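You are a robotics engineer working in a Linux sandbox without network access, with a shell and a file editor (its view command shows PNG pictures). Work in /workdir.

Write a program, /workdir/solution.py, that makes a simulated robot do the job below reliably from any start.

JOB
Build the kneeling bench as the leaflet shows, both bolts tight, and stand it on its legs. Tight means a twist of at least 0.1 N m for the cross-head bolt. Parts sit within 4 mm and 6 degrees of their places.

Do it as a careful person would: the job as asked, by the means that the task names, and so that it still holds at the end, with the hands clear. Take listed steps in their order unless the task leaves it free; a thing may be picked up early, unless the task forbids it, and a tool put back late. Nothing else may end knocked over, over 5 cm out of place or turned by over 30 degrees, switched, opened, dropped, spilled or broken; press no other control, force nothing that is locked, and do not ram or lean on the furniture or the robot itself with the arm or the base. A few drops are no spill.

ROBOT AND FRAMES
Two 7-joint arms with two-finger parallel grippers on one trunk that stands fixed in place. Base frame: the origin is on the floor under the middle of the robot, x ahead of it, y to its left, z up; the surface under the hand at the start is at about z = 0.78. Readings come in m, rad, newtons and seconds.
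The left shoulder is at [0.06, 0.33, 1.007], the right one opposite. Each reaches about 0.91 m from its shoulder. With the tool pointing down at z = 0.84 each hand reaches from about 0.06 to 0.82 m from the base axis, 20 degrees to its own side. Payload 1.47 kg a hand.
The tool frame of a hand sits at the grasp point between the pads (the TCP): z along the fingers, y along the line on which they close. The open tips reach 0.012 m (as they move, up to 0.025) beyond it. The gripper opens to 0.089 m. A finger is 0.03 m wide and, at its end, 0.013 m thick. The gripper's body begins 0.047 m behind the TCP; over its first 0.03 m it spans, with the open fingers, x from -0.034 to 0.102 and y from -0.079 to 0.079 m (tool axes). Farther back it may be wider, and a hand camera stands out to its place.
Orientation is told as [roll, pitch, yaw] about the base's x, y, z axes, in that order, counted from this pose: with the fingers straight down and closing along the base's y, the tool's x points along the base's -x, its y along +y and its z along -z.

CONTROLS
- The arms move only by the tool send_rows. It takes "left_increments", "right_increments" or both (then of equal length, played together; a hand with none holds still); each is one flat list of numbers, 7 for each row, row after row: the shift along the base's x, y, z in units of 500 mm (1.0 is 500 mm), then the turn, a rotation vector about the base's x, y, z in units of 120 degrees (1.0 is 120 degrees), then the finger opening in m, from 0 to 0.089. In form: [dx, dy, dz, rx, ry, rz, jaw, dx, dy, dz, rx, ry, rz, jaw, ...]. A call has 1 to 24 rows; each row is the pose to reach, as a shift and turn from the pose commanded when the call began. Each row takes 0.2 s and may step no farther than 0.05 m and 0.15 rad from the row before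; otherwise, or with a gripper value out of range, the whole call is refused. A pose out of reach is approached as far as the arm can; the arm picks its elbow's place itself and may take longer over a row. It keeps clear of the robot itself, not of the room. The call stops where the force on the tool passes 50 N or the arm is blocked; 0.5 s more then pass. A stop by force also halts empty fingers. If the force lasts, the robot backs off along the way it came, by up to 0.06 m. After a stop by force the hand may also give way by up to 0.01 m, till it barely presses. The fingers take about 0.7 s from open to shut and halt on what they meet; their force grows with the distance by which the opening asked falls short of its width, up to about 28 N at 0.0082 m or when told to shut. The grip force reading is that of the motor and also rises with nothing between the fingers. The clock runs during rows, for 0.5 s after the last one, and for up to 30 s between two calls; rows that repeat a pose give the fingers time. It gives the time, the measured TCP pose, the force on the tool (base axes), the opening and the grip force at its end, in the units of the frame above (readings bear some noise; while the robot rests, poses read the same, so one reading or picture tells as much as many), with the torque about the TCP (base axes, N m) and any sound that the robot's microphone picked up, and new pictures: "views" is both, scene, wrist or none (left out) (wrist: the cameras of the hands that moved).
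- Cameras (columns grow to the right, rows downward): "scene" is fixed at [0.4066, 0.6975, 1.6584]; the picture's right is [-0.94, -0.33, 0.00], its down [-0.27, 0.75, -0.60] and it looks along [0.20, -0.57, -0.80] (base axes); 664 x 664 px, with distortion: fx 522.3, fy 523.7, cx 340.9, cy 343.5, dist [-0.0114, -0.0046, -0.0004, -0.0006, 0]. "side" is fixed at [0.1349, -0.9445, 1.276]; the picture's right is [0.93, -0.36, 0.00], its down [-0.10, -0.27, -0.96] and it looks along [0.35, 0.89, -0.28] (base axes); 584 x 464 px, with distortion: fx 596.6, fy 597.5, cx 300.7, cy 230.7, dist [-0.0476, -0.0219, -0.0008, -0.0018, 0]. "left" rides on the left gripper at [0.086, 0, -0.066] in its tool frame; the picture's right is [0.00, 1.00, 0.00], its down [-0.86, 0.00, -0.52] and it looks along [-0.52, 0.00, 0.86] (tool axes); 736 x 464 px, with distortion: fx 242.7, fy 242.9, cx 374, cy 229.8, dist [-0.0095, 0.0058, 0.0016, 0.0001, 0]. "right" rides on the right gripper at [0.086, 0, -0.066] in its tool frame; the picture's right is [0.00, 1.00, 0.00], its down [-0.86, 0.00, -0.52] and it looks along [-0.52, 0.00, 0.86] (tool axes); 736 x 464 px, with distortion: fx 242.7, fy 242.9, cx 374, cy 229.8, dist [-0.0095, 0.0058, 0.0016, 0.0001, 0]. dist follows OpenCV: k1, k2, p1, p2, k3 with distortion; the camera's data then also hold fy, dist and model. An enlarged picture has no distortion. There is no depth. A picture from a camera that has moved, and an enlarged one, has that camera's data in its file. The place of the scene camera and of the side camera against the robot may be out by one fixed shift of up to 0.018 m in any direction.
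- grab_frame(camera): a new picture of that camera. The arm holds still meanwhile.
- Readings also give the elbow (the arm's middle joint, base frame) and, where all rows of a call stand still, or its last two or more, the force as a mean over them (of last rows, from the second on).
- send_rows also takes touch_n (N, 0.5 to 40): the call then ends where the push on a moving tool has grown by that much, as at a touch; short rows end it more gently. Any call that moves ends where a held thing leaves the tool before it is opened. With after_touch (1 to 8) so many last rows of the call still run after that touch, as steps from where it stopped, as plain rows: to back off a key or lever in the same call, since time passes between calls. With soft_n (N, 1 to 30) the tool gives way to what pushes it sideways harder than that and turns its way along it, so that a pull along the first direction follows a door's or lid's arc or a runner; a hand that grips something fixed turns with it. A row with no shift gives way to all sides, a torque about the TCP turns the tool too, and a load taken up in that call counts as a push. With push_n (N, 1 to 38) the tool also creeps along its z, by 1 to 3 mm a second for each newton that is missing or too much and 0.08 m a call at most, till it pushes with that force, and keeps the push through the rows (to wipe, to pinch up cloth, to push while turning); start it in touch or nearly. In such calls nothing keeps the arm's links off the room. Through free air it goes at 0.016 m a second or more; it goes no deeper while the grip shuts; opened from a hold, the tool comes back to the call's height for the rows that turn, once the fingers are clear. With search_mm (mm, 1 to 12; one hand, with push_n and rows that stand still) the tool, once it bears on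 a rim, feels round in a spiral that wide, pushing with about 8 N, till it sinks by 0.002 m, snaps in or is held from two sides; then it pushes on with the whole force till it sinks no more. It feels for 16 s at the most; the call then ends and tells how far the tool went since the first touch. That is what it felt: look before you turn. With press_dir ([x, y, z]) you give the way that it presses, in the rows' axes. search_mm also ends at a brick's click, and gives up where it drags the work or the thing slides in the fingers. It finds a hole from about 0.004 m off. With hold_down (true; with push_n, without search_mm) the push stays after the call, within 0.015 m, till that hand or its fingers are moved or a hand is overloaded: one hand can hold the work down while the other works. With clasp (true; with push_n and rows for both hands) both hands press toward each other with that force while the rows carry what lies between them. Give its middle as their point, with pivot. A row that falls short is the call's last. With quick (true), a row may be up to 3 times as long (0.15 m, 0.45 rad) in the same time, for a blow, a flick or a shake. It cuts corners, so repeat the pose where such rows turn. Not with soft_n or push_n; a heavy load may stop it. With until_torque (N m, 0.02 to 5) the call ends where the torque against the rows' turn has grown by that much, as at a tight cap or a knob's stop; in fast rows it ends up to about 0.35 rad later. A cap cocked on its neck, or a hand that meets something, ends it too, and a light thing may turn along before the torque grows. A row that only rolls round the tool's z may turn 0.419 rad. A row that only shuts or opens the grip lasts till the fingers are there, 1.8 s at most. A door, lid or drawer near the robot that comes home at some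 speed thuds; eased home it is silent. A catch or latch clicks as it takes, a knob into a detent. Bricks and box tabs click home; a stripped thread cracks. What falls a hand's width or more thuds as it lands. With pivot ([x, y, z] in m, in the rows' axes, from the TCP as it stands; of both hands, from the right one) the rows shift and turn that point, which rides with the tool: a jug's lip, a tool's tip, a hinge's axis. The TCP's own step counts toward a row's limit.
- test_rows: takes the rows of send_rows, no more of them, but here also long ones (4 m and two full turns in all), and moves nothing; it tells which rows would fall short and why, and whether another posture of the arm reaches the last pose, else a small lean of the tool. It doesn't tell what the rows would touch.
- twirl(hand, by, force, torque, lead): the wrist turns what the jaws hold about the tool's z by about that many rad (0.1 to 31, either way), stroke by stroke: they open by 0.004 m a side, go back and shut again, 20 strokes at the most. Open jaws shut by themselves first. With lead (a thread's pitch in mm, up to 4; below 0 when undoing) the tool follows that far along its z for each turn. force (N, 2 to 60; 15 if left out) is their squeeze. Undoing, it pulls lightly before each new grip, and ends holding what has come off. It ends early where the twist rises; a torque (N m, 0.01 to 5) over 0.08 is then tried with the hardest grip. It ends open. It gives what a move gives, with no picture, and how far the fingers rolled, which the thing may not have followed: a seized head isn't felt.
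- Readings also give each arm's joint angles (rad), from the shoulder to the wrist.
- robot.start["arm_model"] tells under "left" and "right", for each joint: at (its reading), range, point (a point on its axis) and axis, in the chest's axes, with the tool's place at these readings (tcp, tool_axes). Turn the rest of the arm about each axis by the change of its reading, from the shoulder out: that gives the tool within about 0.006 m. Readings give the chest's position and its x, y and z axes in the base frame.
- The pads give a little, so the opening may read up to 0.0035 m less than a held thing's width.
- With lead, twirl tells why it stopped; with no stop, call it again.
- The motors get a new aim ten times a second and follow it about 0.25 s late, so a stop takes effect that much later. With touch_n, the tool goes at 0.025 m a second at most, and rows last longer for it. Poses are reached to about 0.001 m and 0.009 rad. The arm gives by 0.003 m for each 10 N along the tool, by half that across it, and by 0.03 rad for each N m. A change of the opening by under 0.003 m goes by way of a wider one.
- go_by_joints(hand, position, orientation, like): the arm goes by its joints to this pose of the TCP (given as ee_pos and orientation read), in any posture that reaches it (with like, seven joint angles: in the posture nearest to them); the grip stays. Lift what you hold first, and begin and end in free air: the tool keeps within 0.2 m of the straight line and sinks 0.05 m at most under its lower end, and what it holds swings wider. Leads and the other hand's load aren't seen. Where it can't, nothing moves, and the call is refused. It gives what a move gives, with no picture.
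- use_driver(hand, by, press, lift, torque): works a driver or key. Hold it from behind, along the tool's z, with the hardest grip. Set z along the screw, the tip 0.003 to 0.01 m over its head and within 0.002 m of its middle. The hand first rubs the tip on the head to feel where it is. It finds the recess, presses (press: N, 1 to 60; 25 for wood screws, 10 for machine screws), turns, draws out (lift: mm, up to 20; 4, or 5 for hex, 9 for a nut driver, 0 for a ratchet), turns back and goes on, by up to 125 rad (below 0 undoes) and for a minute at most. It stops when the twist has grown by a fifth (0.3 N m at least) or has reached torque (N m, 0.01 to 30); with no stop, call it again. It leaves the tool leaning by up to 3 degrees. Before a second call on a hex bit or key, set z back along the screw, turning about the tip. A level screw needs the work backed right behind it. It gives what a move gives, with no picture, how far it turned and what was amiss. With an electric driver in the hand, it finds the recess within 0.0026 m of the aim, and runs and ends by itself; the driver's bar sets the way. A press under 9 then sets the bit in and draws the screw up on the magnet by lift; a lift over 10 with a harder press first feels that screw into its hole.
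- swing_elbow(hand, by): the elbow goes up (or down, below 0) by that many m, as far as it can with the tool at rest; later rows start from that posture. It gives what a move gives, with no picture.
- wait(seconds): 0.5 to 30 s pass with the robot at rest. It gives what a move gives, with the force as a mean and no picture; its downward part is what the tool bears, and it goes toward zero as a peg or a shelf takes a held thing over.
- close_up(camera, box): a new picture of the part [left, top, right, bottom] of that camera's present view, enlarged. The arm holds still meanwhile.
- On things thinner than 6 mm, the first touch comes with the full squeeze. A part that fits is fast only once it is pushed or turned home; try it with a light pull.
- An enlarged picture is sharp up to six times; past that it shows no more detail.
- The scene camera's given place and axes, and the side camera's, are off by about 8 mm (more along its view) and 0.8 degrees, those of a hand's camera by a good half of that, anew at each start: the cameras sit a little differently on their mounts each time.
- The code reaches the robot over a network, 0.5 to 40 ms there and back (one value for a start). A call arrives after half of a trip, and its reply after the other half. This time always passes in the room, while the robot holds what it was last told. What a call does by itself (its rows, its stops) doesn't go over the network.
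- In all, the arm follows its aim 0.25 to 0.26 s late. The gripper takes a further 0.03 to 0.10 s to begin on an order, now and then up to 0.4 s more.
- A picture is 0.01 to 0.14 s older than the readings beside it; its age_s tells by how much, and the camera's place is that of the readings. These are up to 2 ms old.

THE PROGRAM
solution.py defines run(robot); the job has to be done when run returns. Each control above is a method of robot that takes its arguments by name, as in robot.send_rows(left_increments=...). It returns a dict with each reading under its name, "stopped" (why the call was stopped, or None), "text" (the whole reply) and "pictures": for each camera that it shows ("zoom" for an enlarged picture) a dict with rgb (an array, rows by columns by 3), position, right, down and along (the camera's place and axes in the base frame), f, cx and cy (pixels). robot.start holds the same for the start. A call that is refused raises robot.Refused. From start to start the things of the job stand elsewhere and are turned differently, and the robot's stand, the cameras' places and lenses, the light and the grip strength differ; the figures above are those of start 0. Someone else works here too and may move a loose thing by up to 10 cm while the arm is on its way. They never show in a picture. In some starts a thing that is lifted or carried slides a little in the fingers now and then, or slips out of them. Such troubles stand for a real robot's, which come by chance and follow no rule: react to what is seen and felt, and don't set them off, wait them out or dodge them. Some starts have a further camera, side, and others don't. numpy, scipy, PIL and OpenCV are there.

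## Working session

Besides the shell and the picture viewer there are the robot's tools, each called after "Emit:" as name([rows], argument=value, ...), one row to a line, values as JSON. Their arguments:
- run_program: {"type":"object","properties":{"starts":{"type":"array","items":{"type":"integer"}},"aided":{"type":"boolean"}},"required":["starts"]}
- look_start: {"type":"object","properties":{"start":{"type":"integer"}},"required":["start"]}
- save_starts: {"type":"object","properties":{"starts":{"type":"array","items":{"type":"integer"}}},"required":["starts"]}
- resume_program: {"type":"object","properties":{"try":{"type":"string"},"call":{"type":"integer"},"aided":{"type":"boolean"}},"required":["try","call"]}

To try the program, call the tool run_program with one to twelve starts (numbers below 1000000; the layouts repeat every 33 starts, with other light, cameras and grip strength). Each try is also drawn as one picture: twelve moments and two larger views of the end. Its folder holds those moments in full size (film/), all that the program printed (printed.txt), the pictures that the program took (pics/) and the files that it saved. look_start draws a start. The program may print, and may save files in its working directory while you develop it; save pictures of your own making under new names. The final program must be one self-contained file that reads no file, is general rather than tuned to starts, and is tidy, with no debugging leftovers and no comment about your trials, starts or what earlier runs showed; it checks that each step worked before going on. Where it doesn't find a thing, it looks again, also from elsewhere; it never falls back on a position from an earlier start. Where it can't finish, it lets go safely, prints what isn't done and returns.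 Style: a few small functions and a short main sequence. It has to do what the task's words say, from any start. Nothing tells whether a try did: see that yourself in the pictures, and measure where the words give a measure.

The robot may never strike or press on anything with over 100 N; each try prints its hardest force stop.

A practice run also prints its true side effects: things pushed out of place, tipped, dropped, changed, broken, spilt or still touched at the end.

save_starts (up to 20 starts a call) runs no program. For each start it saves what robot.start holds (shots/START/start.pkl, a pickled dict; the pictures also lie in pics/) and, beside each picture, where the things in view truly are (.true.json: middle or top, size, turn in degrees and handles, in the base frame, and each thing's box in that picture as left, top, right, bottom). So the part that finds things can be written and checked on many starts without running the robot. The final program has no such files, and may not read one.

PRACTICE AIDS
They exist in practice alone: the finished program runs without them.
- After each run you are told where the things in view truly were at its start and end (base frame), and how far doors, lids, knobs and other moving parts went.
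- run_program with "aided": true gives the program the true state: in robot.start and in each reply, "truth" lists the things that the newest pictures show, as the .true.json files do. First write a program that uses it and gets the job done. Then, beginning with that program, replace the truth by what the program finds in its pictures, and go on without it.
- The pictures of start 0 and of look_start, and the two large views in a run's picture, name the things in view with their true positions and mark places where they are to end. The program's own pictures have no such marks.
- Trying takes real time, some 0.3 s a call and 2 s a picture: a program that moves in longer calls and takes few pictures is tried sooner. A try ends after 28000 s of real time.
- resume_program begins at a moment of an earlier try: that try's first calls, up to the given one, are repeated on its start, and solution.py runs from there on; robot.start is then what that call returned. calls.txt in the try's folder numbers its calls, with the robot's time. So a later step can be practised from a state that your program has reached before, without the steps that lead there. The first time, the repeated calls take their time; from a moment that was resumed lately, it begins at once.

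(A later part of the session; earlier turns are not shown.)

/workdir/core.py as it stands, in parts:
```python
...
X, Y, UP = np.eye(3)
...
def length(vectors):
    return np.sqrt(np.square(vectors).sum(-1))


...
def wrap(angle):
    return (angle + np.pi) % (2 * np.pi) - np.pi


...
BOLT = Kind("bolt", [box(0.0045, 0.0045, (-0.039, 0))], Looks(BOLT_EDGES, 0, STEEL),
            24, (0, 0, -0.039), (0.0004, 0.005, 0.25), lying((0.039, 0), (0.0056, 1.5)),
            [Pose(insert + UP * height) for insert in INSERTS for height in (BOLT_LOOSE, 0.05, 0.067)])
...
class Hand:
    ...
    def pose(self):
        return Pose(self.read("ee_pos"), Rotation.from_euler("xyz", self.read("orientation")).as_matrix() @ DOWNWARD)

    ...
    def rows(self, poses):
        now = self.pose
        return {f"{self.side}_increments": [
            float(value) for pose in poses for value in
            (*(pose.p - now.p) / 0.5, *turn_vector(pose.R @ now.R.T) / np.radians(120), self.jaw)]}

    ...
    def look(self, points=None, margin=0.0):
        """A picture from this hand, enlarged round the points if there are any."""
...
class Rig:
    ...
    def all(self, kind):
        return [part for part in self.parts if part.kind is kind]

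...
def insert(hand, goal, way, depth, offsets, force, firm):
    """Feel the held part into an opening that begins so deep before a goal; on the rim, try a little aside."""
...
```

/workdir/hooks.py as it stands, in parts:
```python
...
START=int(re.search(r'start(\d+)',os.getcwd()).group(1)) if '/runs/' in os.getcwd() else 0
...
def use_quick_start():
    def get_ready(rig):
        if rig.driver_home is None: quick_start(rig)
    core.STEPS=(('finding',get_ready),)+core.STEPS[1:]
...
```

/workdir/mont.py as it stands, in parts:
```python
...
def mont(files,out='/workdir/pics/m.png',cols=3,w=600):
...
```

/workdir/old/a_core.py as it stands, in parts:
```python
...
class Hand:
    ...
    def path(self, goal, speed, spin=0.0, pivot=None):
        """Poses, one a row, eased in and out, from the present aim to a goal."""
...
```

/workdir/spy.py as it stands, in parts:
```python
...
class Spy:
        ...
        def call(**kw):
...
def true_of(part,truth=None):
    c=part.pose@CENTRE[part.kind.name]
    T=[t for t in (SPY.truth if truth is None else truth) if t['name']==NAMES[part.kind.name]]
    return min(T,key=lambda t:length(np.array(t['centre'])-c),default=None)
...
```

Emit:
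run_program(starts=[73,85,3,6,33,68,71,40], aided=true)

```text
start 73: the program ran to its end; ended at 684 s after 503 calls; force stops 0; side effects: none; picture: runs/038_start73/film.png
truly, at the start (base frame, m): bench seat middle [0.449, 0.094, 0.79], turned -91.0 degrees; bench leg middle [0.682, 0.287, 0.881], turned -101.0 degrees; bench leg middle [0.668, 0.218, 0.881], turned 79.0 degrees; locking bar middle [0.71, 0.379, 0.789], turned -2.0 degrees; cross-head bolt middle [0.592, 0.025, 0.799], turned -154.0 degrees; cross-head bolt middle [0.78, 0.09, 0.799], turned 158.0 degrees; electric cross screwdriver middle [0.546, 0.469, 0.939], turned 15.0 degrees; way bar (green end pushed in: it drives in; red: o middle [0.547, 0.464, 0.888], slid to 0.005 (shut -0.005, open 0.005); electric cross screwdriver shaft middle [0.546, 0.47, 0.835], turned to 0.0 degrees (shut 0.0, open 360.0); cross screwdriver middle [0.627, 0.491, 0.881], turned 15.0 degrees; leg holder middle [0.67, 0.228, 0.795], turned -101.0 degrees; tool block middle [0.587, 0.481, 0.815], turned 15.0 degrees; flaxseed eye pillow middle [0.676, -0.325, 0.792]
truly, at the end (base frame, m): bench seat middle [0.442, 0.104, 0.941], turned -91.0 degrees; bench leg middle [0.435, 0.265, 0.857], turned -91.0 degrees; bench leg middle [0.427, -0.055, 0.857], turned -91.0 degrees; locking bar middle [0.438, 0.105, 0.913], turned 88.0 degrees; electric cross screwdriver middle [0.548, 0.469, 0.939], turned 13.0 degrees; way bar (green end pushed in: it drives in; red: o middle [0.548, 0.465, 0.888], slid to 0.005 (shut -0.005, open 0.005); electric cross screwdriver shaft middle [0.546, 0.47, 0.835], turned to -6801.4 degrees (shut 0.0, open 360.0); tool block middle [0.587,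 0.481, 0.815], turned 15.0 degrees
truly, parts that move: way bar (green end pushed in: it drives in; red: o slides from -5 (shut) to 5 (open) mm: 5 at the start, 5 to 5 on the way, 5 at the end; electric cross screwdriver shaft turns from 0 (shut) to 360 (open) degrees: 0 at the start, -6801.4 to 0 on the way, -6801.4 at the end; right prop table drawer slides from 0 (shut) to 705 (open) mm: 0 at the start, 0 to 0 on the way, 0 at the end
#4 held leg moved 2.3 err [-2.2 -0.8 -2.9] yaw 89.3/-90.0 tilt 0.0/0 q [0.58, 0.64] max 0.68
twist bolt deg/Nm 0/0.01 0/-0.01 0/-0.04 359/0.00 359/0.05 1/0.09 8/0.13 14/0.22
twist bolt deg/Nm 0/0.00 0/-0.02 0/0.02 0/0.00 0/0.00 0/0.05 6/0.18 13/0.17
The bench is built, its bolts are tight and it stands on its legs.
sim 684 real 1167

start 85: the program ran to its end; ended at 591 s after 426 calls; force stops 0; side effects: none; picture: runs/038_start85/film.png
truly, at the start (base frame, m): bench seat middle [0.461, -0.333, 0.79], turned -138.0 degrees; bench leg middle [0.702, -0.371, 0.881], turned -134.0 degrees; bench leg middle [0.653, -0.421, 0.881], turned 46.0 degrees; locking bar middle [0.776, -0.216, 0.789], turned -42.0 degrees; cross-head bolt middle [0.719, -0.24, 0.799], turned 141.0 degrees; cross-head bolt middle [0.692, -0.261, 0.799], turned 35.0 degrees; leg holder middle [0.66, -0.414, 0.795], turned -134.0 degrees; flaxseed eye pillow middle [0.319, -0.778, 0.792]; rolled green yoga mat middle [0.663, -0.787, 0.841]
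truly, at the end (base frame, m): bench seat middle [0.459, -0.328, 0.941], turned -139.0 degrees; bench leg middle [0.331, -0.424, 0.857], turned -139.0 degrees; bench leg middle [0.572, -0.214, 0.857], turned -139.0 degrees; locking bar middle [0.457, -0.324, 0.913], turned 41.0 degrees; cross-head bolt middle [0.393, -0.381, 0.919], turned -40.0 degrees; cross-head bolt middle [0.521, -0.27, 0.919], turned 176.0 degrees; flaxseed eye pillow middle [0.319, -0.778, 0.792]
truly, parts that move: way bar (green end pushed in: it drives in; red: o slides from -5 (shut) to 5 (open) mm: 5 at the start, 5 to 5 on the way, 5 at the end; electric cross screwdriver shaft turns from 0 (shut) to 360 (open) degrees: 0 at the start, -7247.4 to 0.1 on the way, -7247.4 at the end; left prop table drawer slides from 0 (shut) to 705 (open) mm: 0 at the start, 0 to 0 on the way, 0 at the end
twist hook AttributeError("'NoneType' object has no attribute 'jaw' and no __dict__ for setting new attributes")
The bench is built, its bolts are tight and it stands on its legs.
sim 591 real 963

start 3: the program ran to its end; ended at 292 s after 218 calls; force stops 0; side effects: kb bar is still touched; kb bar was dropped, not set down; kb tools power was dropped, not set down; picture: runs/038_start3/film.png
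truly, at the start (base frame, m): bench seat middle [0.392, 0.019, 0.79], turned 92.0 degrees; bench leg middle [0.587, 0.192, 0.881], turned -93.0 degrees; bench leg middle [0.584, 0.122, 0.881], turned 87.0 degrees; locking bar middle [0.615, 0.284, 0.789], turned -2.0 degrees; cross-head bolt middle [0.72, 0.086, 0.799], turned 125.0 degrees; cross-head bolt middle [0.722, 0.387, 0.799], turned 30.0 degrees; electric cross screwdriver middle [0.432, 0.449, 0.939], turned -20.0 degrees; way bar (green end pushed in: it drives in; red: o middle [0.43, 0.445, 0.888], slid to 0.005 (shut -0.005, open 0.005); cross screwdriver middle [0.51, 0.421, 0.881], turned -20.0 degrees; electric cross screwdriver shaft middle [0.432, 0.45, 0.835], turned to 0.0 degrees (shut 0.0, open 360.0); tool block middle [0.472, 0.435, 0.815], turned -20.0 degrees
truly, at the end (base frame, m): bench seat middle [0.39, 0.018, 0.79], turned 92.0 degrees; bench leg middle [0.384, 0.178, 0.875], turned -88.0 degrees; bench leg middle [0.567, 0.004, 0.809], turned 88.0 degrees; locking bar middle [0.088, -0.078, 0.149], turned -143.0 degrees; cross-head bolt middle [0.547, 0.005, 0.784], turned 105.0 degrees; cross-head bolt middle [0.583, 0.346, 0.784], turned 0.0 degrees; way bar (green end pushed in: it drives in; red: o middle [0.38, 0.134, 0.826], slid to 0.005 (shut -0.005, open 0.005); electric cross screwdriver middle [0.33, 0.142, 0.821], turned 80.0 degrees; electric cross screwdriver shaft middle [0.432, 0.125, 0.821], turned to -0.3 degrees (shut 0.0, open 360.0); cross screwdriver middle [0.51, 0.421, 0.881], turned -20.0 degrees; leg holder middle [0.594, 0.132, 0.795], turned -92.0 degrees
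truly, parts that move: way bar (green end pushed in: it drives in; red: o slides from -5 (shut) to 5 (open) mm: 5 at the start, 5 to 5 on the way, 5 at the end; electric cross screwdriver shaft turns from 0 (shut) to 360 (open) degrees: 0 at the start, -0.3 to 0 on the way, -0.3 at the end; left prop table drawer slides from 0 (shut) to 705 (open) mm: 0 at the start, 0 to 0 on the way, 0 at the end
bolt from [ 0.29 -0.17  0.1 ] to [ 0.32  -0.205 -0.016] 85
bolt from [ 0.01 -0.15  0.1 ] to [-0.02  -0.156 -0.016] 85
leg from [-0.04 -0.09  0.12] to [-0.012 -0.097  0.067] 0
locking bar from [0.02 0.01 0.2 ] to [-0.084  0.306 -0.651] 180
electric driver from [ 0.12 -0.08  0.29] to [0.126 0.056 0.021] 90
FAIL Abort() ['collect']
sim 292 real 405

start 6: the program ran to its end; ended at 216 s after 173 calls; force stops 0; side effects: kb tools power is still touched; picture: runs/038_start6/film.png
truly, at the start (base frame, m): bench seat middle [0.366, 0.062, 0.79], turned -93.0 degrees; bench leg middle [0.576, 0.197, 0.881], turned -85.0 degrees; bench leg middle [0.582, 0.127, 0.881], turned 95.0 degrees; locking bar middle [0.634, 0.339, 0.789], turned 1.0 degrees; cross-head bolt middle [0.508, 0.0, 0.799], turned 33.0 degrees; cross-head bolt middle [0.651, 0.294, 0.799], turned 29.0 degrees; electric cross screwdriver middle [0.36, 0.415, 0.939], turned 1.0 degrees; cross screwdriver middle [0.443, 0.417, 0.881], turned 1.0 degrees; way bar (green end pushed in: it drives in; red: o middle [0.36, 0.411, 0.888], slid to 0.005 (shut -0.005, open 0.005); electric cross screwdriver shaft middle [0.359, 0.416, 0.835], turned to 0.0 degrees (shut 0.0, open 360.0); tool block middle [0.402, 0.417, 0.815], turned 1.0 degrees; leg holder middle [0.581, 0.137,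 0.795], turned -85.0 degrees
truly, at the end (base frame, m): bench seat middle [0.366, 0.062, 0.79], turned -93.0 degrees; bench leg middle [0.353, 0.131, 0.887], turned -89.0 degrees; bench leg middle [0.454, 0.258, 0.814], turned -69.0 degrees; locking bar middle [0.634, 0.339, 0.789], turned 1.0 degrees; cross-head bolt middle [0.389, -0.021, 0.804], turned 107.0 degrees; cross-head bolt middle [0.373, 0.157, 0.804], turned -33.0 degrees; electric cross screwdriver middle [0.412, 0.345, 1.126], turned 0.0 degrees; way bar (green end pushed in: it drives in; red: o middle [0.408, 0.342, 1.075], slid to 0.005 (shut -0.005, open 0.005); electric cross screwdriver shaft middle [0.404, 0.349, 1.022], turned to -74.0 degrees (shut 0.0, open 360.0); cross screwdriver middle [0.443, 0.417, 0.881], turned 1.0 degrees; tool block middle [0.402, 0.417, 0.815], turned 1.0 degrees
truly, parts that move: way bar (green end pushed in: it drives in; red: o slides from -5 (shut) to 5 (open) mm: 5 at the start, 5 to 5 on the way, 5 at the end; electric cross screwdriver shaft turns from 0 (shut) to 360 (open) degrees: 0 at the start, -74 to 1.1 on the way, -74 at the end; left prop table drawer slides from 0 (shut) to 705 (open) mm: 0 at the start, 0 to 0 on the way, 0 at the end
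bolt from [-0.08 -0.02  0.06] to [-0.082 -0.028  0.004] 85
bolt from [ 0.09 -0.01  0.1 ] to [ 0.119 -0.028  0.019] 0
leg from [0.03 0.01 0.17] to [0.068 0.016 0.087] 0
leg from [ 0.17 -0.19  0.34] to [ 0.238 -0.191  0.317] 0
electric driver from [ 0.28 -0.02  0.37] to [0.366 0.049 0.326] 5
FAIL Abort() ['collect']
sim 216 real 296

start 33: the program ran to its end; ended at 221 s after 175 calls; force stops 0; side effects: none; picture: runs/038_start33/film.png
truly, at the start (base frame, m): bench seat middle [0.45, 0.1, 0.79], turned -91.0 degrees; bench leg middle [0.668, 0.158, 0.881], turned -73.0 degrees; bench leg middle [0.689, 0.091, 0.881], turned 107.0 degrees; locking bar middle [0.622, 0.421, 0.789], turned -1.0 degrees; cross-head bolt middle [0.708, 0.304, 0.799], turned -24.0 degrees; cross-head bolt middle [0.628, 0.343, 0.799], turned -42.0 degrees; electric cross screwdriver middle [0.438, 0.501, 0.939], turned 11.0 degrees; way bar (green end pushed in: it drives in; red: o middle [0.439, 0.496, 0.888], slid to 0.005 (shut -0.005, open 0.005); cross screwdriver middle [0.52, 0.518, 0.881], turned 11.0 degrees; electric cross screwdriver shaft middle [0.438, 0.502, 0.835], turned to 0.0 degrees (shut 0.0, open 360.0); tool block middle [0.48, 0.51, 0.815], turned 11.0 degrees; leg holder middle [0.686, 0.101, 0.795], turned -73.0 degrees
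truly, at the end (base frame, m): bench seat middle [0.448, 0.1, 0.79], turned -91.0 degrees; bench leg middle [0.445, -0.061, 0.875], turned -91.0 degrees; bench leg middle [0.612, 0.329, 0.802], turned -36.0 degrees; locking bar middle [0.622, 0.422, 0.789], turned 0.0 degrees; cross-head bolt middle [0.573, 0.26, 0.784], turned -37.0 degrees; cross-head bolt middle [0.482, 0.126, 0.804], turned -38.0 degrees; cross screwdriver middle [0.52, 0.518, 0.881], turned 11.0 degrees; electric cross screwdriver shaft middle [0.532, 0.234, 0.803], turned to 0.0 degrees (shut 0.0, open 360.0); way bar (green end pushed in: it drives in; red: o middle [0.542, 0.181, 0.803], slid to 0.005 (shut -0.005, open 0.005); electric cross screwdriver middle [0.561, 0.134, 0.803], turned -171.0 degrees; leg holder middle [0.687, 0.1, 0.795], turned -73.0 degrees; tool block middle [0.48, 0.51, 0.815], turned 11.0 degrees
truly, parts that move: way bar (green end pushed in: it drives in; red: o slides from -5 (shut) to 5 (open) mm: 5 at the start, 5 to 5 on the way, 5 at the end; electric cross screwdriver shaft turns from 0 (shut) to 360 (open) degrees: 0 at the start, 0 to 0.1 on the way, 0 at the end; left prop table drawer slides from 0 (shut) to 705 (open) mm: 0 at the start, 0 to 0 on the way, 0 at the end
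bolt from [ 0.02 -0.03  0.05] to [ 0.027 -0.034  0.004] 85
bolt from [ 0.13 -0.08  0.05] to [ 0.141 -0.117 -0.001] 0
leg from [ 0.14 -0.07  0.33] to [ 0.204 -0.013  0.301] 0
skip locking bar the fingers met something above the locking bar
electric driver from [ 0.2  -0.18  0.29] to [ 0.037 -0.112  0.003] 90
FAIL Abort() ['collect']
sim 221 real 315

start 68: the program ran to its end; ended at 322 s after 230 calls; force stops 0; side effects: kb leg0 is still touched; kb leg1 was dropped, not set down; kb bar was dropped, not set down; picture: runs/038_start68/film.png
truly, at the start (base frame, m): bench seat middle [0.325, 0.024, 0.79], turned -91.0 degrees; bench leg middle [0.51, 0.112, 0.881], turned -84.0 degrees; bench leg middle [0.517, 0.042, 0.881], turned 96.0 degrees; locking bar middle [0.542, 0.278, 0.789], turned -1.0 degrees; cross-head bolt middle [0.568, 0.203, 0.799], turned -15.0 degrees; cross-head bolt middle [0.636, -0.011, 0.799], turned -46.0 degrees; electric cross screwdriver middle [0.364, 0.414, 0.939], turned -23.0 degrees; cross screwdriver middle [0.442, 0.383, 0.881], turned -22.0 degrees; way bar (green end pushed in: it drives in; red: o middle [0.362, 0.41, 0.888], slid to 0.005 (shut -0.005, open 0.005); tool block middle [0.403, 0.399, 0.815], turned -22.0 degrees; leg holder middle [0.516, 0.052, 0.795], turned -84.0 degrees; rolled green yoga mat middle [0.775, -0.189, 0.841]; flaxseed eye pillow middle [0.526, -0.425, 0.792]
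truly, at the end (base frame, m): bench seat middle [0.262, 0.008, 0.79], turned -81.0 degrees; bench leg middle [0.266, -0.499, 1.056], turned -147.0 degrees; bench leg middle [0.598, 0.261, 0.845], turned 156.0 degrees; locking bar middle [0.212, -0.017, 0.809], turned -45.0 degrees; cross-head bolt middle [0.257, 0.009, 0.804], turned 6.0 degrees; cross-head bolt middle [0.261, 0.064, 0.804], turned 32.0 degrees; cross screwdriver middle [0.441, 0.384, 0.881], turned -22.0 degrees; electric cross screwdriver shaft middle [0.271, 0.14, 0.824], turned to -0.0 degrees (shut 0.0, open 360.0); way bar (green end pushed in: it drives in; red: o middle [0.282, 0.087, 0.828], slid to 0.005 (shut -0.005, open 0.005); tool block middle [0.403, 0.399, 0.815], turned -22.0 degrees; leg holder middle [0.452, 0.105, 0.795], turned -24.0 degrees; electric cross screwdriver middle [0.291, 0.037, 0.824], turned -169.0 degrees; flaxseed eye pillow middle [0.526, -0.425, 0.792]
truly, parts that move: way bar (green end pushed in: it drives in; red: o slides from -5 (shut) to 5 (open) mm: 5 at the start, 5 to 5 on the way, 5 at the end; electric cross screwdriver shaft turns from 0 (shut) to 360 (open) degrees: 0 at the start, 0 to 0 on the way, -0 at the end
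bolt from [-0.01 -0.    0.1 ] to [0.006 0.006 0.004] 85
bolt from [0.08 0.   0.08] to [ 0.058 -0.018  0.004] 85
locking bar from [0.   0.04 0.18] to [-0.018  0.054  0.009] 0
leg from [-0.15 -0.05  0.32] to [-0.068  0.052  0.281] 12
leg from [ 0.11 -0.21  0.34] to [-0.524  0.053  0.255] 12
electric driver from [ 0.19 -0.01  0.24] to [0.013 0.034 0.024] 90
FAIL Abort() ['collect']
sim 321 real 442

start 71: the program ran to its end; ended at 234 s after 187 calls; force stops 0; side effects: kb tools power was dropped, not set down; kb leg1 was dropped, not set down; picture: runs/038_start71/film.png
truly, at the start (base frame, m): bench seat middle [0.368, 0.051, 0.79], turned -90.0 degrees; bench leg middle [0.595, 0.137, 0.881], turned -87.0 degrees; bench leg middle [0.599, 0.067, 0.881], turned 93.0 degrees; locking bar middle [0.678, 0.356, 0.789], turned 34.0 degrees; cross-head bolt middle [0.474, 0.227, 0.799], turned 85.0 degrees; cross-head bolt middle [0.598, -0.045, 0.799], turned 46.0 degrees; cross screwdriver middle [0.42, 0.354, 0.881], turned 2.0 degrees; electric cross screwdriver middle [0.339, 0.351, 0.939], turned 3.0 degrees; way bar (green end pushed in: it drives in; red: o middle [0.338, 0.346, 0.888], slid to 0.005 (shut -0.005, open 0.005); electric cross screwdriver shaft middle [0.337, 0.35, 0.835], turned to 0.6 degrees (shut 0.0, open 360.0); tool block middle [0.379, 0.352, 0.815], turned 2.0 degrees; flaxseed eye pillow middle [0.576, -0.425, 0.792]; leg holder middle [0.598, 0.077, 0.795], turned -87.0 degrees; cork yoga block middle [0.77, -0.45, 0.818], turned -2.0 degrees; left prop table drawer middle [0.622, 0.238, 0.663], slid to 0.0 (shut 0.0, open 0.705)
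truly, at the end (base frame, m): bench seat middle [0.368, 0.051, 0.79], turned -90.0 degrees; bench leg middle [0.368, 0.211, 0.875], turned -90.0 degrees; bench leg middle [0.421, 0.06, 0.809], turned 137.0 degrees; locking bar middle [0.677, 0.355, 0.789], turned 31.0 degrees; cross-head bolt middle [0.478, 0.158, 0.799], turned 81.0 degrees; cross-head bolt middle [0.515, -0.038, 0.784], turned 97.0 degrees; electric cross screwdriver shaft middle [0.315, 0.127, 0.821], turned to 0.7 degrees (shut 0.0, open 360.0); way bar (green end pushed in: it drives in; red: o middle [0.314, 0.074, 0.826], slid to -0.005 (shut -0.005, open 0.005); cross screwdriver middle [0.42, 0.354, 0.881], turned 2.0 degrees; electric cross screwdriver middle [0.313, 0.023, 0.821], turned -1.0 degrees; tool block middle [0.379, 0.352, 0.815], turned 2.0 degrees
truly, parts that move: way bar (green end pushed in: it drives in; red: o slides from -5 (shut) to 5 (open) mm: 5 at the start, -5 to 5 on the way, -5 at the end; electric cross screwdriver shaft turns from 0 (shut) to 360 (open) degrees: 0.6 at the start, 0.6 to 0.7 on the way, 0.7 at the end; left prop table drawer slides from 0 (shut) to 705 (open) mm: 0 at the start, 0 to 0 on the way, 0 at the end
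bolt from [ 0.1 -0.1  0.1] to [ 0.107 -0.11  -0.001] 0
skip bolt the left arm stopped: stopped in row 10 (left hand): the hel
locking bar from [ 0.3  -0.31  0.2 ] to [ 0.303 -0.309 -0.011] 0
leg from [-0.09 -0.05  0.34] to [-0.08  -0.042  0.306] 1
electric driver from [0.08 0.   0.29] to [-0.028  0.055  0.021] 90
FAIL Abort() ['collect']
sim 234 real 321

start 40: the program ran to its end; ended at 199 s after 151 calls; force stops 0; side effects: none; picture: runs/038_start40/film.png
truly, at the start (base frame, m): bench seat middle [0.449, 0.094, 0.79], turned -91.0 degrees; bench leg middle [0.682, 0.287, 0.881], turned -101.0 degrees; bench leg middle [0.668, 0.218, 0.881], turned 79.0 degrees; locking bar middle [0.71, 0.379, 0.789], turned -2.0 degrees; cross-head bolt middle [0.592, 0.025, 0.799], turned -154.0 degrees; cross-head bolt middle [0.78, 0.09, 0.799], turned 158.0 degrees; electric cross screwdriver middle [0.546, 0.469, 0.939], turned 15.0 degrees; way bar (green end pushed in: it drives in; red: o middle [0.547, 0.464, 0.888], slid to 0.005 (shut -0.005, open 0.005); electric cross screwdriver shaft middle [0.546, 0.47, 0.835], turned to 0.0 degrees (shut 0.0, open 360.0); cross screwdriver middle [0.627, 0.491, 0.881], turned 15.0 degrees; tool block middle [0.587, 0.481, 0.815], turned 15.0 degrees
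truly, at the end (base frame, m): bench seat middle [0.449, 0.094, 0.79], turned -91.0 degrees; bench leg middle [0.604, 0.165, 0.897], turned -97.0 degrees; bench leg middle [0.669, 0.218, 0.881], turned 79.0 degrees; locking bar middle [0.708, 0.383, 0.789], turned -2.0 degrees; cross-head bolt middle [0.526, 0.017, 0.819], turned 175.0 degrees; cross-head bolt middle [0.51, 0.162, 0.819], turned 172.0 degrees; leg holder middle [0.67, 0.228, 0.795], turned -101.0 degrees; cross screwdriver middle [0.627, 0.491, 0.881], turned 14.0 degrees; tool block middle [0.587, 0.481, 0.815], turned 15.0 degrees
truly, parts that move: way bar (green end pushed in: it drives in; red: o slides from -5 (shut) to 5 (open) mm: 5 at the start, 5 to 5 on the way, 5 at the end; electric cross screwdriver shaft turns from 0 (shut) to 360 (open) degrees: 0 at the start, -0.2 to 0 on the way, -0.2 at the end; left prop table drawer slides from 0 (shut) to 705 (open) mm: 0 at the start, 0 to 0 on the way, 0 at the end
bolt from [-0.08 -0.07  0.05] to [-0.076 -0.078  0.019] 0
bolt from [ 0.08 -0.03  0.06] to [ 0.069 -0.06   0.019] 0
skip locking bar the left arm stopped: stopped in row 8 (left hand): the held
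leg from [ 0.04 -0.13  0.28] to [ 0.073 -0.154  0.097] 0
electric driver gone
FAIL Abort() ['collect']
sim 199 real 270
```

```bash
cd /workdir; grep -h "push_n': 11" runs/038_start73/log.txt | cut -c1-150; cat >> hooks.py <<'E'
def with_ladder():
    old=core.lean_on; n=[0]
    def lean(h):
        n[0]+=1; rig=h.rig; b=min(rig.all(BOLT),key=lambda b:length(b.pose.p-h.held.pose.p))
        def yaw():
            h.look(); return (true_of(b) or {'yaw':np.nan})['yaw']
        s=old(h); y0=yaw(); out=[]
        ladder={0:(11,13,13,15,15,18,18,22),1:(16,16,16,20,20,25)}[(n[0]+START)%2]
        for p in ladder:
            r=rig.call('send_rows',**h.rows([h.pose]*5),push_n=p,press_dir=list(-UP))
            out.append(f"{p}:{wrap(np.radians(y0-yaw()))*57.3:.0f}/{r[h.side+'_moment'][2]:.2f}"+('!'+re.sub(r'\D','',r['stopped'][30:75]) if r['stopped'] else ''))
        builtins.print('ladder',*out)
        return s
    core.lean_on=lean
E
cat > solution.py <<'E'
import sys; sys.path.insert(0,'/workdir')
import hooks
hooks.use_quick_start(); hooks.with_ladder()
from spy import run
E
```

```text
276 377.4      l {'push_n': 11} [0.4444, 0.0095, 1.0215] F [-1.42, 0.47, 5.75] M [0.09, 0.28, 0.02] jaw 0.0419
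277 379.6      l {'push_n': 11} [0.4445, 0.0096, 1.0195] F [-1.63, 0.67, 6.76] M [0.1, 0.23, 0.04] jaw 0.0419
278 381.7      l {'push_n': 11} [0.4446, 0.0095, 1.0173] F [-1.59, 0.6, 6.8] M [0.02, 0.17, 0.02] jaw 0.0419
279 383.8      l {'push_n': 11} [0.4452, 0.0097, 1.016] F [-0.87, 0.11, 7.64] M [-0.02, 0.21, 0.02] jaw 0.0419
280 385.9      l {'push_n': 11} [0.4454, 0.0097, 1.0164] F [-0.28, -0.35, 7.64] M [-0.18, -0.05, 0.02] jaw 0.0419
307 409.8      l {'push_n': 11} [0.4468, 0.1797, 1.0202] F [-1.22, 0.96, 6.25] M [0.25, 0.21, -0.02] jaw 0.0419
308 411.9      l {'push_n': 11} [0.4471, 0.1793, 1.0184] F [-1.2, 1.15, 6.92] M [0.2, 0.29, 0.01] jaw 0.0419
309 414.0      l {'push_n': 11} [0.4463, 0.18, 1.0158] F [-1.16, 1.13, 6.9] M [0.14, 0.15, -0.02] jaw 0.0419
310 416.1      l {'push_n': 11} [0.4468, 0.1798, 1.0147] F [-0.67, 0.83, 7.7] M [0.41, 0.28, 0.07] jaw 0.0419
311 418.3      l {'push_n': 11} [0.4471, 0.1801, 1.0142] F [0.3, 0.49, 7.56] M [0.02, 0.13, 0.07] jaw 0.0419
312 420.4      l {'push_n': 11} [0.4464, 0.1799, 1.0136] F [0.87, 0.42, 7.19] M [-0.02, -0.1, 0.02] jaw 0.0419
```

Emit:
run_program(starts=[73,3,6], aided=true)

```text
start 73: the program ran to its end; ended at 593 s after 440 calls; force stops 0; side effects: none; picture: runs/039_start73/film.png
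truly, at the start (base frame, m): bench seat middle [0.449, 0.094, 0.79], turned -91.0 degrees; bench leg middle [0.682, 0.287, 0.881], turned -101.0 degrees; bench leg middle [0.668, 0.218, 0.881], turned 79.0 degrees; locking bar middle [0.71, 0.379, 0.789], turned -2.0 degrees; cross-head bolt middle [0.592, 0.025, 0.799], turned -154.0 degrees; cross-head bolt middle [0.78, 0.09, 0.799], turned 158.0 degrees; electric cross screwdriver middle [0.546, 0.469, 0.939], turned 15.0 degrees; way bar (green end pushed in: it drives in; red: o middle [0.547, 0.464, 0.888], slid to 0.005 (shut -0.005, open 0.005); electric cross screwdriver shaft middle [0.546, 0.47, 0.835], turned to 0.0 degrees (shut 0.0, open 360.0); cross screwdriver middle [0.627, 0.491, 0.881], turned 15.0 degrees; leg holder middle [0.67, 0.228, 0.795], turned -101.0 degrees; tool block middle [0.587, 0.481, 0.815], turned 15.0 degrees; flaxseed eye pillow middle [0.676, -0.325, 0.792]
truly, at the end (base frame, m): bench seat middle [0.442, 0.095, 0.941], turned -91.0 degrees; bench leg middle [0.432, 0.255, 0.857], turned -91.0 degrees; bench leg middle [0.428, -0.065, 0.857], turned -91.0 degrees; locking bar middle [0.438, 0.095, 0.913], turned 89.0 degrees; electric cross screwdriver middle [0.545, 0.472, 0.939], turned 13.0 degrees; way bar (green end pushed in: it drives in; red: o middle [0.546, 0.466, 0.889], slid to 0.005 (shut -0.005, open 0.005); electric cross screwdriver shaft middle [0.545, 0.471, 0.835], turned to -13868.9 degrees (shut 0.0, open 360.0); cross screwdriver middle [0.627, 0.491, 0.881], turned 14.0 degrees; tool block middle [0.587, 0.481, 0.815], turned 14.0 degrees
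truly, parts that move: way bar (green end pushed in: it drives in; red: o slides from -5 (shut) to 5 (open) mm: 5 at the start, 5 to 5 on the way, 5 at the end; electric cross screwdriver shaft turns from 0 (shut) to 360 (open) degrees: 0 at the start, -13868.9 to 0.3 on the way, -13868.9 at the end; right prop table drawer slides from 0 (shut) to 705 (open) mm: 0 at the start, 0 to 0 on the way, 0 at the end
ladder 11:1/0.03 13:1/0.11 13:2/0.16 15:2/0.01 15:2/0.02 18:2/0.02 18:2/0.14 22:3/0.03
ladder 16:-1/0.06 16:-2/-0.05 16:-4/0.11 20:-7/-0.03 20:-6/0.10 25:0/-0.04
The bench is built, its bolts are tight and it stands on its legs.
sim 593 real 1293

start 3: the program ran to its end; ended at 608 s after 450 calls; force stops 4, the hardest at 50 N; side effects: none; picture: runs/039_start3/film.png
truly, at the start (base frame, m): bench seat middle [0.392, 0.019, 0.79], turned 92.0 degrees; bench leg middle [0.587, 0.192, 0.881], turned -93.0 degrees; bench leg middle [0.584, 0.122, 0.881], turned 87.0 degrees; locking bar middle [0.615, 0.284, 0.789], turned -2.0 degrees; cross-head bolt middle [0.72, 0.086, 0.799], turned 125.0 degrees; cross-head bolt middle [0.722, 0.387, 0.799], turned 30.0 degrees; electric cross screwdriver middle [0.432, 0.449, 0.939], turned -20.0 degrees; way bar (green end pushed in: it drives in; red: o middle [0.43, 0.445, 0.888], slid to 0.005 (shut -0.005, open 0.005); cross screwdriver middle [0.51, 0.421, 0.881], turned -20.0 degrees; electric cross screwdriver shaft middle [0.432, 0.45, 0.835], turned to 0.0 degrees (shut 0.0, open 360.0); tool block middle [0.472, 0.435, 0.815], turned -20.0 degrees
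truly, at the end (base frame, m): bench seat middle [0.388, 0.024, 0.941], turned 92.0 degrees; bench leg middle [0.369, 0.184, 0.857], turned -88.0 degrees; bench leg middle [0.382, -0.136, 0.857], turned -88.0 degrees; locking bar middle [0.383, 0.024, 0.913], turned 92.0 degrees; cross-head bolt middle [0.388, -0.061, 0.919], turned 24.0 degrees; cross-head bolt middle [0.381, 0.109, 0.919], turned -171.0 degrees; electric cross screwdriver middle [0.431, 0.452, 0.939], turned -23.0 degrees; way bar (green end pushed in: it drives in; red: o middle [0.429, 0.446, 0.889], slid to 0.005 (shut -0.005, open 0.005); cross screwdriver middle [0.51, 0.42, 0.881], turned -20.0 degrees; electric cross screwdriver shaft middle [0.431, 0.45, 0.835], turned to -11710.7 degrees (shut 0.0, open 360.0); tool block middle [0.472, 0.435, 0.815], turned -20.0 degrees
truly, parts that move: way bar (green end pushed in: it drives in; red: o slides from -5 (shut) to 5 (open) mm: 5 at the start, 5 to 5 on the way, 5 at the end; electric cross screwdriver shaft turns from 0 (shut) to 360 (open) degrees: 0 at the start, -11710.9 to 0.1 on the way, -11710.7 at the end; left prop table drawer slides from 0 (shut) to 705 (open) mm: 0 at the start, 0 to 0 on the way, 0 at the end; right prop table drawer slides from 0 (shut) to 705 (open) mm: 0 at the start, 0 to 0 on the way, 0 at the end
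ladder 11:0/0.07 13:0/0.13 13:0/0.03 15:1/0.00 15:1/0.05 18:0/0.03 18:0/-0.02 22:-1/0.00
ladder 16:1/0.05 16:1/0.05!50 16:1/-0.02!50 20:16/0.03 20:16/0.02!50 25:41/0.04!50
The bench is built, its bolts are tight and it stands on its legs.
sim 608 real 1331

start 6: the program ran to its end; ended at 722 s after 554 calls; force stops 12, the hardest at 50 N; side effects: none; picture: runs/039_start6/film.png
truly, at the start (base frame, m): bench seat middle [0.366, 0.062, 0.79], turned -93.0 degrees; bench leg middle [0.576, 0.197, 0.881], turned -85.0 degrees; bench leg middle [0.582, 0.127, 0.881], turned 95.0 degrees; locking bar middle [0.634, 0.339, 0.789], turned 1.0 degrees; cross-head bolt middle [0.508, 0.0, 0.799], turned 33.0 degrees; cross-head bolt middle [0.651, 0.294, 0.799], turned 29.0 degrees; electric cross screwdriver middle [0.36, 0.415, 0.939], turned 1.0 degrees; cross screwdriver middle [0.443, 0.417, 0.881], turned 1.0 degrees; way bar (green end pushed in: it drives in; red: o middle [0.36, 0.411, 0.888], slid to 0.005 (shut -0.005, open 0.005); electric cross screwdriver shaft middle [0.359, 0.416, 0.835], turned to 0.0 degrees (shut 0.0, open 360.0); tool block middle [0.402, 0.417, 0.815], turned 1.0 degrees; leg holder middle [0.581, 0.137, 0.795], turned -85.0 degrees
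truly, at the end (base frame, m): bench seat middle [0.36, 0.065, 0.941], turned -94.0 degrees; bench leg middle [0.359, 0.225, 0.857], turned -94.0 degrees; bench leg middle [0.338, -0.094, 0.857], turned -94.0 degrees; locking bar middle [0.356, 0.065, 0.913], turned 86.0 degrees; cross-head bolt middle [0.352, -0.02, 0.919], turned 178.0 degrees; electric cross screwdriver middle [0.361, 0.416, 0.939], turned 1.0 degrees; way bar (green end pushed in: it drives in; red: o middle [0.36, 0.411, 0.888], slid to 0.005 (shut -0.005, open 0.005); cross screwdriver middle [0.443, 0.416, 0.881], turned 1.0 degrees; electric cross screwdriver shaft middle [0.359, 0.416, 0.835], turned to -15050.9 degrees (shut 0.0, open 360.0); tool block middle [0.401, 0.417, 0.815], turned 1.0 degrees
truly, parts that move: way bar (green end pushed in: it drives in; red: o slides from -5 (shut) to 5 (open) mm: 5 at the start, 5 to 5 on the way, 5 at the end; electric cross screwdriver shaft turns from 0 (shut) to 360 (open) degrees: 0 at the start, -15051.1 to 0.2 on the way, -15050.9 at the end; left prop table drawer slides from 0 (shut) to 705 (open) mm: 0 at the start, 0 to 0 on the way, 0 at the end
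ladder 16:0/0.03 16:0/-0.01 16:1/0.02 20:1/0.03 20:1/0.02 25:3/0.07
Trouble with tightening the bolts: the left arm stopped: stopped in row 6 (left hand): the force on the tool passed its limit at 5
Trouble with tightening the bolts: the left arm stopped: stopped in row 6 (left hand): the force on the tool passed its limit at 5
ladder 11:0/0.03 13:0/0.05 13:0/0.01 15:0/0.01 15:0/0.01 18:0/0.03 18:0/0.04 22:0/0.04
Trouble with tightening the bolts: the left arm stopped: stopped in row 4 (left hand): the force on the tool passed its limit at 5
ladder 11:0/0.16 13:0/-0.01!50 13:0/-0.02 15:0/0.13 15:0/0.02 18:0/0.10 18:0/0.00!50 22:0/0.08!50
ladder 16:0/0.02!50 16:-1/0.00!50 16:-1/-0.02!50 20:-1/0.01!50 20:2/-0.01!50 25:7/0.09!50
The bench is built, its bolts are tight and it stands on its legs.
sim 722 real 1655
```

```bash
cd /workdir; grep -n "tw \|push_n': 16\|close_on" runs/038_start73/log.txt | sed -n 9,60p | cut -c1-170; sed -n 345,356p runs/038_start73/calls.txt | cut -c1-80; ls runs/038_start73/rec | tail -8
```

```text
114:259 355.9 close_on left electric driver [0.5457 0.4687 0.9735] lean 0.00 roll -0.0 q7 -0.2 jaw 0.0419
166:358 474.9      l {'push_n': 16} [0.4448, 0.0075, 0.9893] F [-2.2, 0.3, 15.8] M [0.19, 0.49, 0.02] jaw 0.0267
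167:360 476.4 tw 7.0 0.0 [0.31, 0.31, -0.01] 0.9893
168:361 477.7      l {'push_n': 16} [0.446, 0.008, 0.989] F [0.2, 1.5, 13.1] M [0.15, -0.12, -0.02] jaw 0.0267
169:363 479.2 tw 14.0 0.0 [0.31, 0.46, -0.01] 0.989
170:364 480.5      l {'push_n': 16} [0.4456, 0.0075, 0.9889] F [-1.2, 0.8, 13.8] M [0.01, 0.25, 0.0] jaw 0.0267
171:366 482.1 tw 21.0 0.0 [0.04, 0.11, 0.0] 0.9889
172:367 483.4      l {'push_n': 16} [0.446, 0.0076, 0.9889] F [-2.0, 1.7, 13.6] M [0.15, 0.29, -0.01] jaw 0.0267
173:369 484.9 tw 27.0 0.0 [0.08, -0.09, -0.02] 0.9889
174:370 486.2      l {'push_n': 16} [0.4463, 0.0074, 0.989] F [-0.8, 0.5, 14.6] M [-0.14, 0.24, -0.03] jaw 0.0267
175:372 487.8 tw 34.0 0.0 [-0.11, 0.19, 0.01] 0.9889
176:373 489.1      l {'push_n': 16} [0.4473, 0.0074, 0.9887] F [1.1, 0.3, 15.7] M [0.26, 0.22, 0.01] jaw 0.0267
177:375 490.6 tw 41.0 0.0 [0.4, -0.12, -0.01] 0.9886
178:376 491.9      l {'push_n': 16} [0.447, 0.0063, 0.9885] F [0.2, -0.9, 14.9] M [-0.1, -0.14, -0.06] jaw 0.0267
179:378 493.4 tw 48.0 0.0 [-0.12, -0.16, -0.04] 0.9885
180:379 494.8      l {'push_n': 16} [0.4465, 0.006, 0.9875] F [0.7, -2.0, 13.4] M [-0.26, -0.12, 0.02] jaw 0.0267
181:381 496.3 tw 55.0 359.0 [-0.23, -0.15, 0.0] 0.9875
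182:382 497.6      l {'push_n': 16} [0.4464, 0.0056, 0.9875] F [-1.3, -2.1, 13.9] M [-0.15, 0.14, 0.07] jaw 0.0267
183:384 499.1 tw 62.0 359.0 [-0.14, 0.09, 0.05] 0.9875
184:385 500.5      l {'push_n': 16} [0.4463, 0.0054, 0.9874] F [-0.5, 0.3, 17.2] M [-0.1, 0.17, 0.13] jaw 0.0267
185:387 502.0 tw 69.0 1.0 [-0.1, 0.14, 0.09] 0.9874
186:388 503.3      l {'push_n': 16} [0.4462, 0.0057, 0.9874] F [-1.9, -0.7, 15.3] M [-0.17, 0.21, 0.2] jaw 0.0267
187:390 504.9 tw 75.0 8.0 [-0.23, 0.14, 0.13] 0.9874
188:391 506.2      l {'push_n': 16} [0.4458, 0.0057, 0.9873] F [-1.1, -2.1, 16.8] M [-0.16, 0.19, 0.27] jaw 0.0267
189:393 507.7 tw 82.0 14.0 [-0.15, 0.15, 0.22] 0.9874
191:400 518.6      l {'push_n': 16} [0.4497, 0.1814, 0.9901] F [-0.9, 2.2, 16.4] M [0.23, 0.35, 0.0] jaw 0.0267
192:402 520.1 tw 6.0 0.0 [0.25, 0.35, 0.02] 0.9901
193:403 521.4      l {'push_n': 16} [0.45, 0.182, 0.9877] F [0.3, 1.9, 10.7] M [0.26, -0.01, 0.0] jaw 0.0267
194:405 522.9 tw 13.0 0.0 [0.22, 0.51, 0.0] 0.9877
195:406 524.2      l {'push_n': 16} [0.4511, 0.1811, 0.9876] F [1.5, -0.5, 13.6] M [-0.09, -0.22, 0.0] jaw 0.0267
196:408 525.8 tw 20.0 0.0 [0.07, 0.28, -0.02] 0.9875
197:409 527.1      l {'push_n': 16} [0.4511, 0.1807, 0.9874] F [0.9, 0.7, 15.4] M [0.06, 0.19, -0.01] jaw 0.0267
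198:411 528.6 tw 27.0 0.0 [-0.09, 0.1, 0.02] 0.9873
199:412 530.0      l {'push_n': 16} [0.4513, 0.1797, 0.9871] F [-0.2, -1.8, 15.5] M [-0.16, 0.01, -0.07] jaw 0.0267
200:414 531.5 tw 34.0 0.0 [-0.11, 0.01, 0.0] 0.9871
201:415 532.8      l {'push_n': 16} [0.4511, 0.1799, 0.9865] F [0.6, -1.1, 15.6] M [-0.14, 0.04, 0.08] jaw 0.0267
202:417 534.3 tw 41.0 0.0 [-0.17, -0.03, 0.0] 0.9865
203:418 535.6      l {'push_n': 16} [0.4501, 0.1794, 0.9865] F [-0.1, -2.1, 14.4] M [-0.24, 0.03, 0.06] jaw 0.0267
204:420 537.2 tw 48.0 0.0 [-0.32, 0.04, 0.05] 0.9865
205:421 538.5      l {'push_n': 16} [0.451, 0.1798, 0.9862] F [-2.0, -1.9, 16.5] M [-0.28, 0.28, 0.26] jaw 0.0267
206:423 540.0 tw 54.0 6.0 [-0.29, 0.26, 0.18] 0.9862
207:424 541.4      l {'push_n': 16} [0.4505, 0.1795, 0.9862] F [-1.6, -2.4, 14.9] M [-0.34, 0.18, 0.31] jaw 0.0267
208:426 542.9 tw 61.0 13.0 [-0.33, 0.24, 0.17] 0.9862
214:459 597.5 close_on right seat [0.4406 0.1069 0.8275] lean 0.01 roll 0.7 q7 -0.6 jaw 0.0359
220:487 649.5 close_on right seat [0.5121 0.1034 0.9084] lean 0.11 roll 0.8 q7 -0.8 jaw 0.02
345 453.6 s grab_frame
346 454.3 s send_rows
347 458.2 s send_rows
348 458.9 s send_rows
349 460.5 s send_rows
350 462.5 s send_rows
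351 463.4 s send_rows
352 468.8 s send_rows
353 470.1 s send_rows
354 470.1 s grab_frame
355 471.0 s send_rows
356 471.7 s send_rows
055_bolt_bolt.pkl
056_held_driver.pkl
057_held_driver.pkl
058_bit_driver.pkl
059_sight_driver.pkl
060_sight_seat.pkl
061_sight_seat.pkl
062_sight_seat.pkl
```

```bash
cd /workdir; ls runs/038_start73/pics | awk -F_ '$1>=330 && $1<=365' | grep png | tr '\n' ' '; du -sh runs; df -h . | tail -1; cat mont.py
```

```text
330_zoom.png 333_left.png 334_left.png 335_zoom.png 337_zoom.png 339_zoom.png 341_zoom.png 354_left.png 355_zoom.png 357_zoom.png 359_zoom.png 361_zoom.png 362_left.png 363_zoom.png 3.4G	runs
/dev/vda        252G  4.9G   77G   7% /
import sys,glob,cv2,numpy as np
def mont(files,out='/workdir/pics/m.png',cols=3,w=600):
    ims=[]
    for f in files:
        im=cv2.imread(f) if isinstance(f,str) else f
        s=min(w/im.shape[1], w*464/736/im.shape[0]) if im.shape[1]>1.3*im.shape[0] else w/im.shape[1]
        im=cv2.resize(im,None,fx=s,fy=s,interpolation=cv2.INTER_AREA)
        if isinstance(f,str): cv2.putText(im,f.split('/')[-1][:-4],(4,16),0,.5,(0,255,255),1)
        ims.append(im)
    H=max(i.shape[0] for i in ims); rows=-(-len(ims)//cols)
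    M=np.zeros((H*rows,w*cols,3),np.uint8)
    for k,i in enumerate(ims): M[k//cols*H:k//cols*H+i.shape[0],k%cols*w:k%cols*w+min(w,i.shape[1])]=i[:,:w]
    cv2.imwrite(out,M)
if __name__=='__main__':
    run=sorted(glob.glob(f'/workdir/runs/{sys.argv[1]}*'))[-1]
    fs=[sorted(glob.glob(f'{run}/pics/{int(n):03d}_*.png'))[0] for n in sys.argv[4:]]
    mont(fs,cols=int(sys.argv[2]),w=int(sys.argv[3]))
```

```bash
cd /workdir; ls runs/038_start73/pics | grep png | awk -F_ '$1>=362' | tr '\n' ' ' | cut -c1-900; grep -n "grab_frame\|close_up" runs/038_start73/calls.txt | awk '{print $1}' | cut -d: -f1 | awk '$1>=335' | head -12 | tr '\n' ' '
```

```text
362_left.png 363_zoom.png 368_left.png 369_zoom.png 371_zoom.png 373_zoom.png 375_zoom.png 382_left.png 383_zoom.png 387_left.png 396_left.png 402_left.png 406_left.png 409_left.png 412_left.png 415_left.png 418_left.png 421_left.png 424_left.png 427_left.png 430_left.png 434_left.png 437_left.png 441_left.png 446_left.png 449_left.png 452_left.png 455_left.png 459_left.png 462_left.png 465_left.png 468_left.png 471_left.png 489_right.png 490_zoom.png 499_right.png 500_zoom.png 521_left.png 522_zoom.png 529_right.png 530_zoom.png 549_left.png 550_zoom.png 
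341 342 345 354 360 363 366 369 372 375 378 381 
```

```bash
cd /workdir; python - <<'E'
import cv2,numpy as np
from mont import mont
d='runs/038_start73/pics/'
g=lambda f:np.uint8(255*(cv2.imread(d+f)/255.)**.7)
mont([g('387_left.png'),g('396_left.png'),cv2.resize(g('396_left.png')[150:382,190:558],None,fx=2,fy=2),cv2.resize(g('402_left.png')[150:382,190:558],None,fx=2,fy=2)],cols=2,w=640)
E
ls runs/015_start6/ runs/038_start73/film
```

```text
runs/015_start6/:
calls.txt
film.png
log.txt
printed.txt
solution.py

runs/038_start73/film:
00_0s.png
01_29s.png
02_63s.png
03_86s.png
04_111s.png
05_165s.png
06_211s.png
07_292s.png
08_366s.png
09_453s.png
10_620s.png
11_684s.png
```

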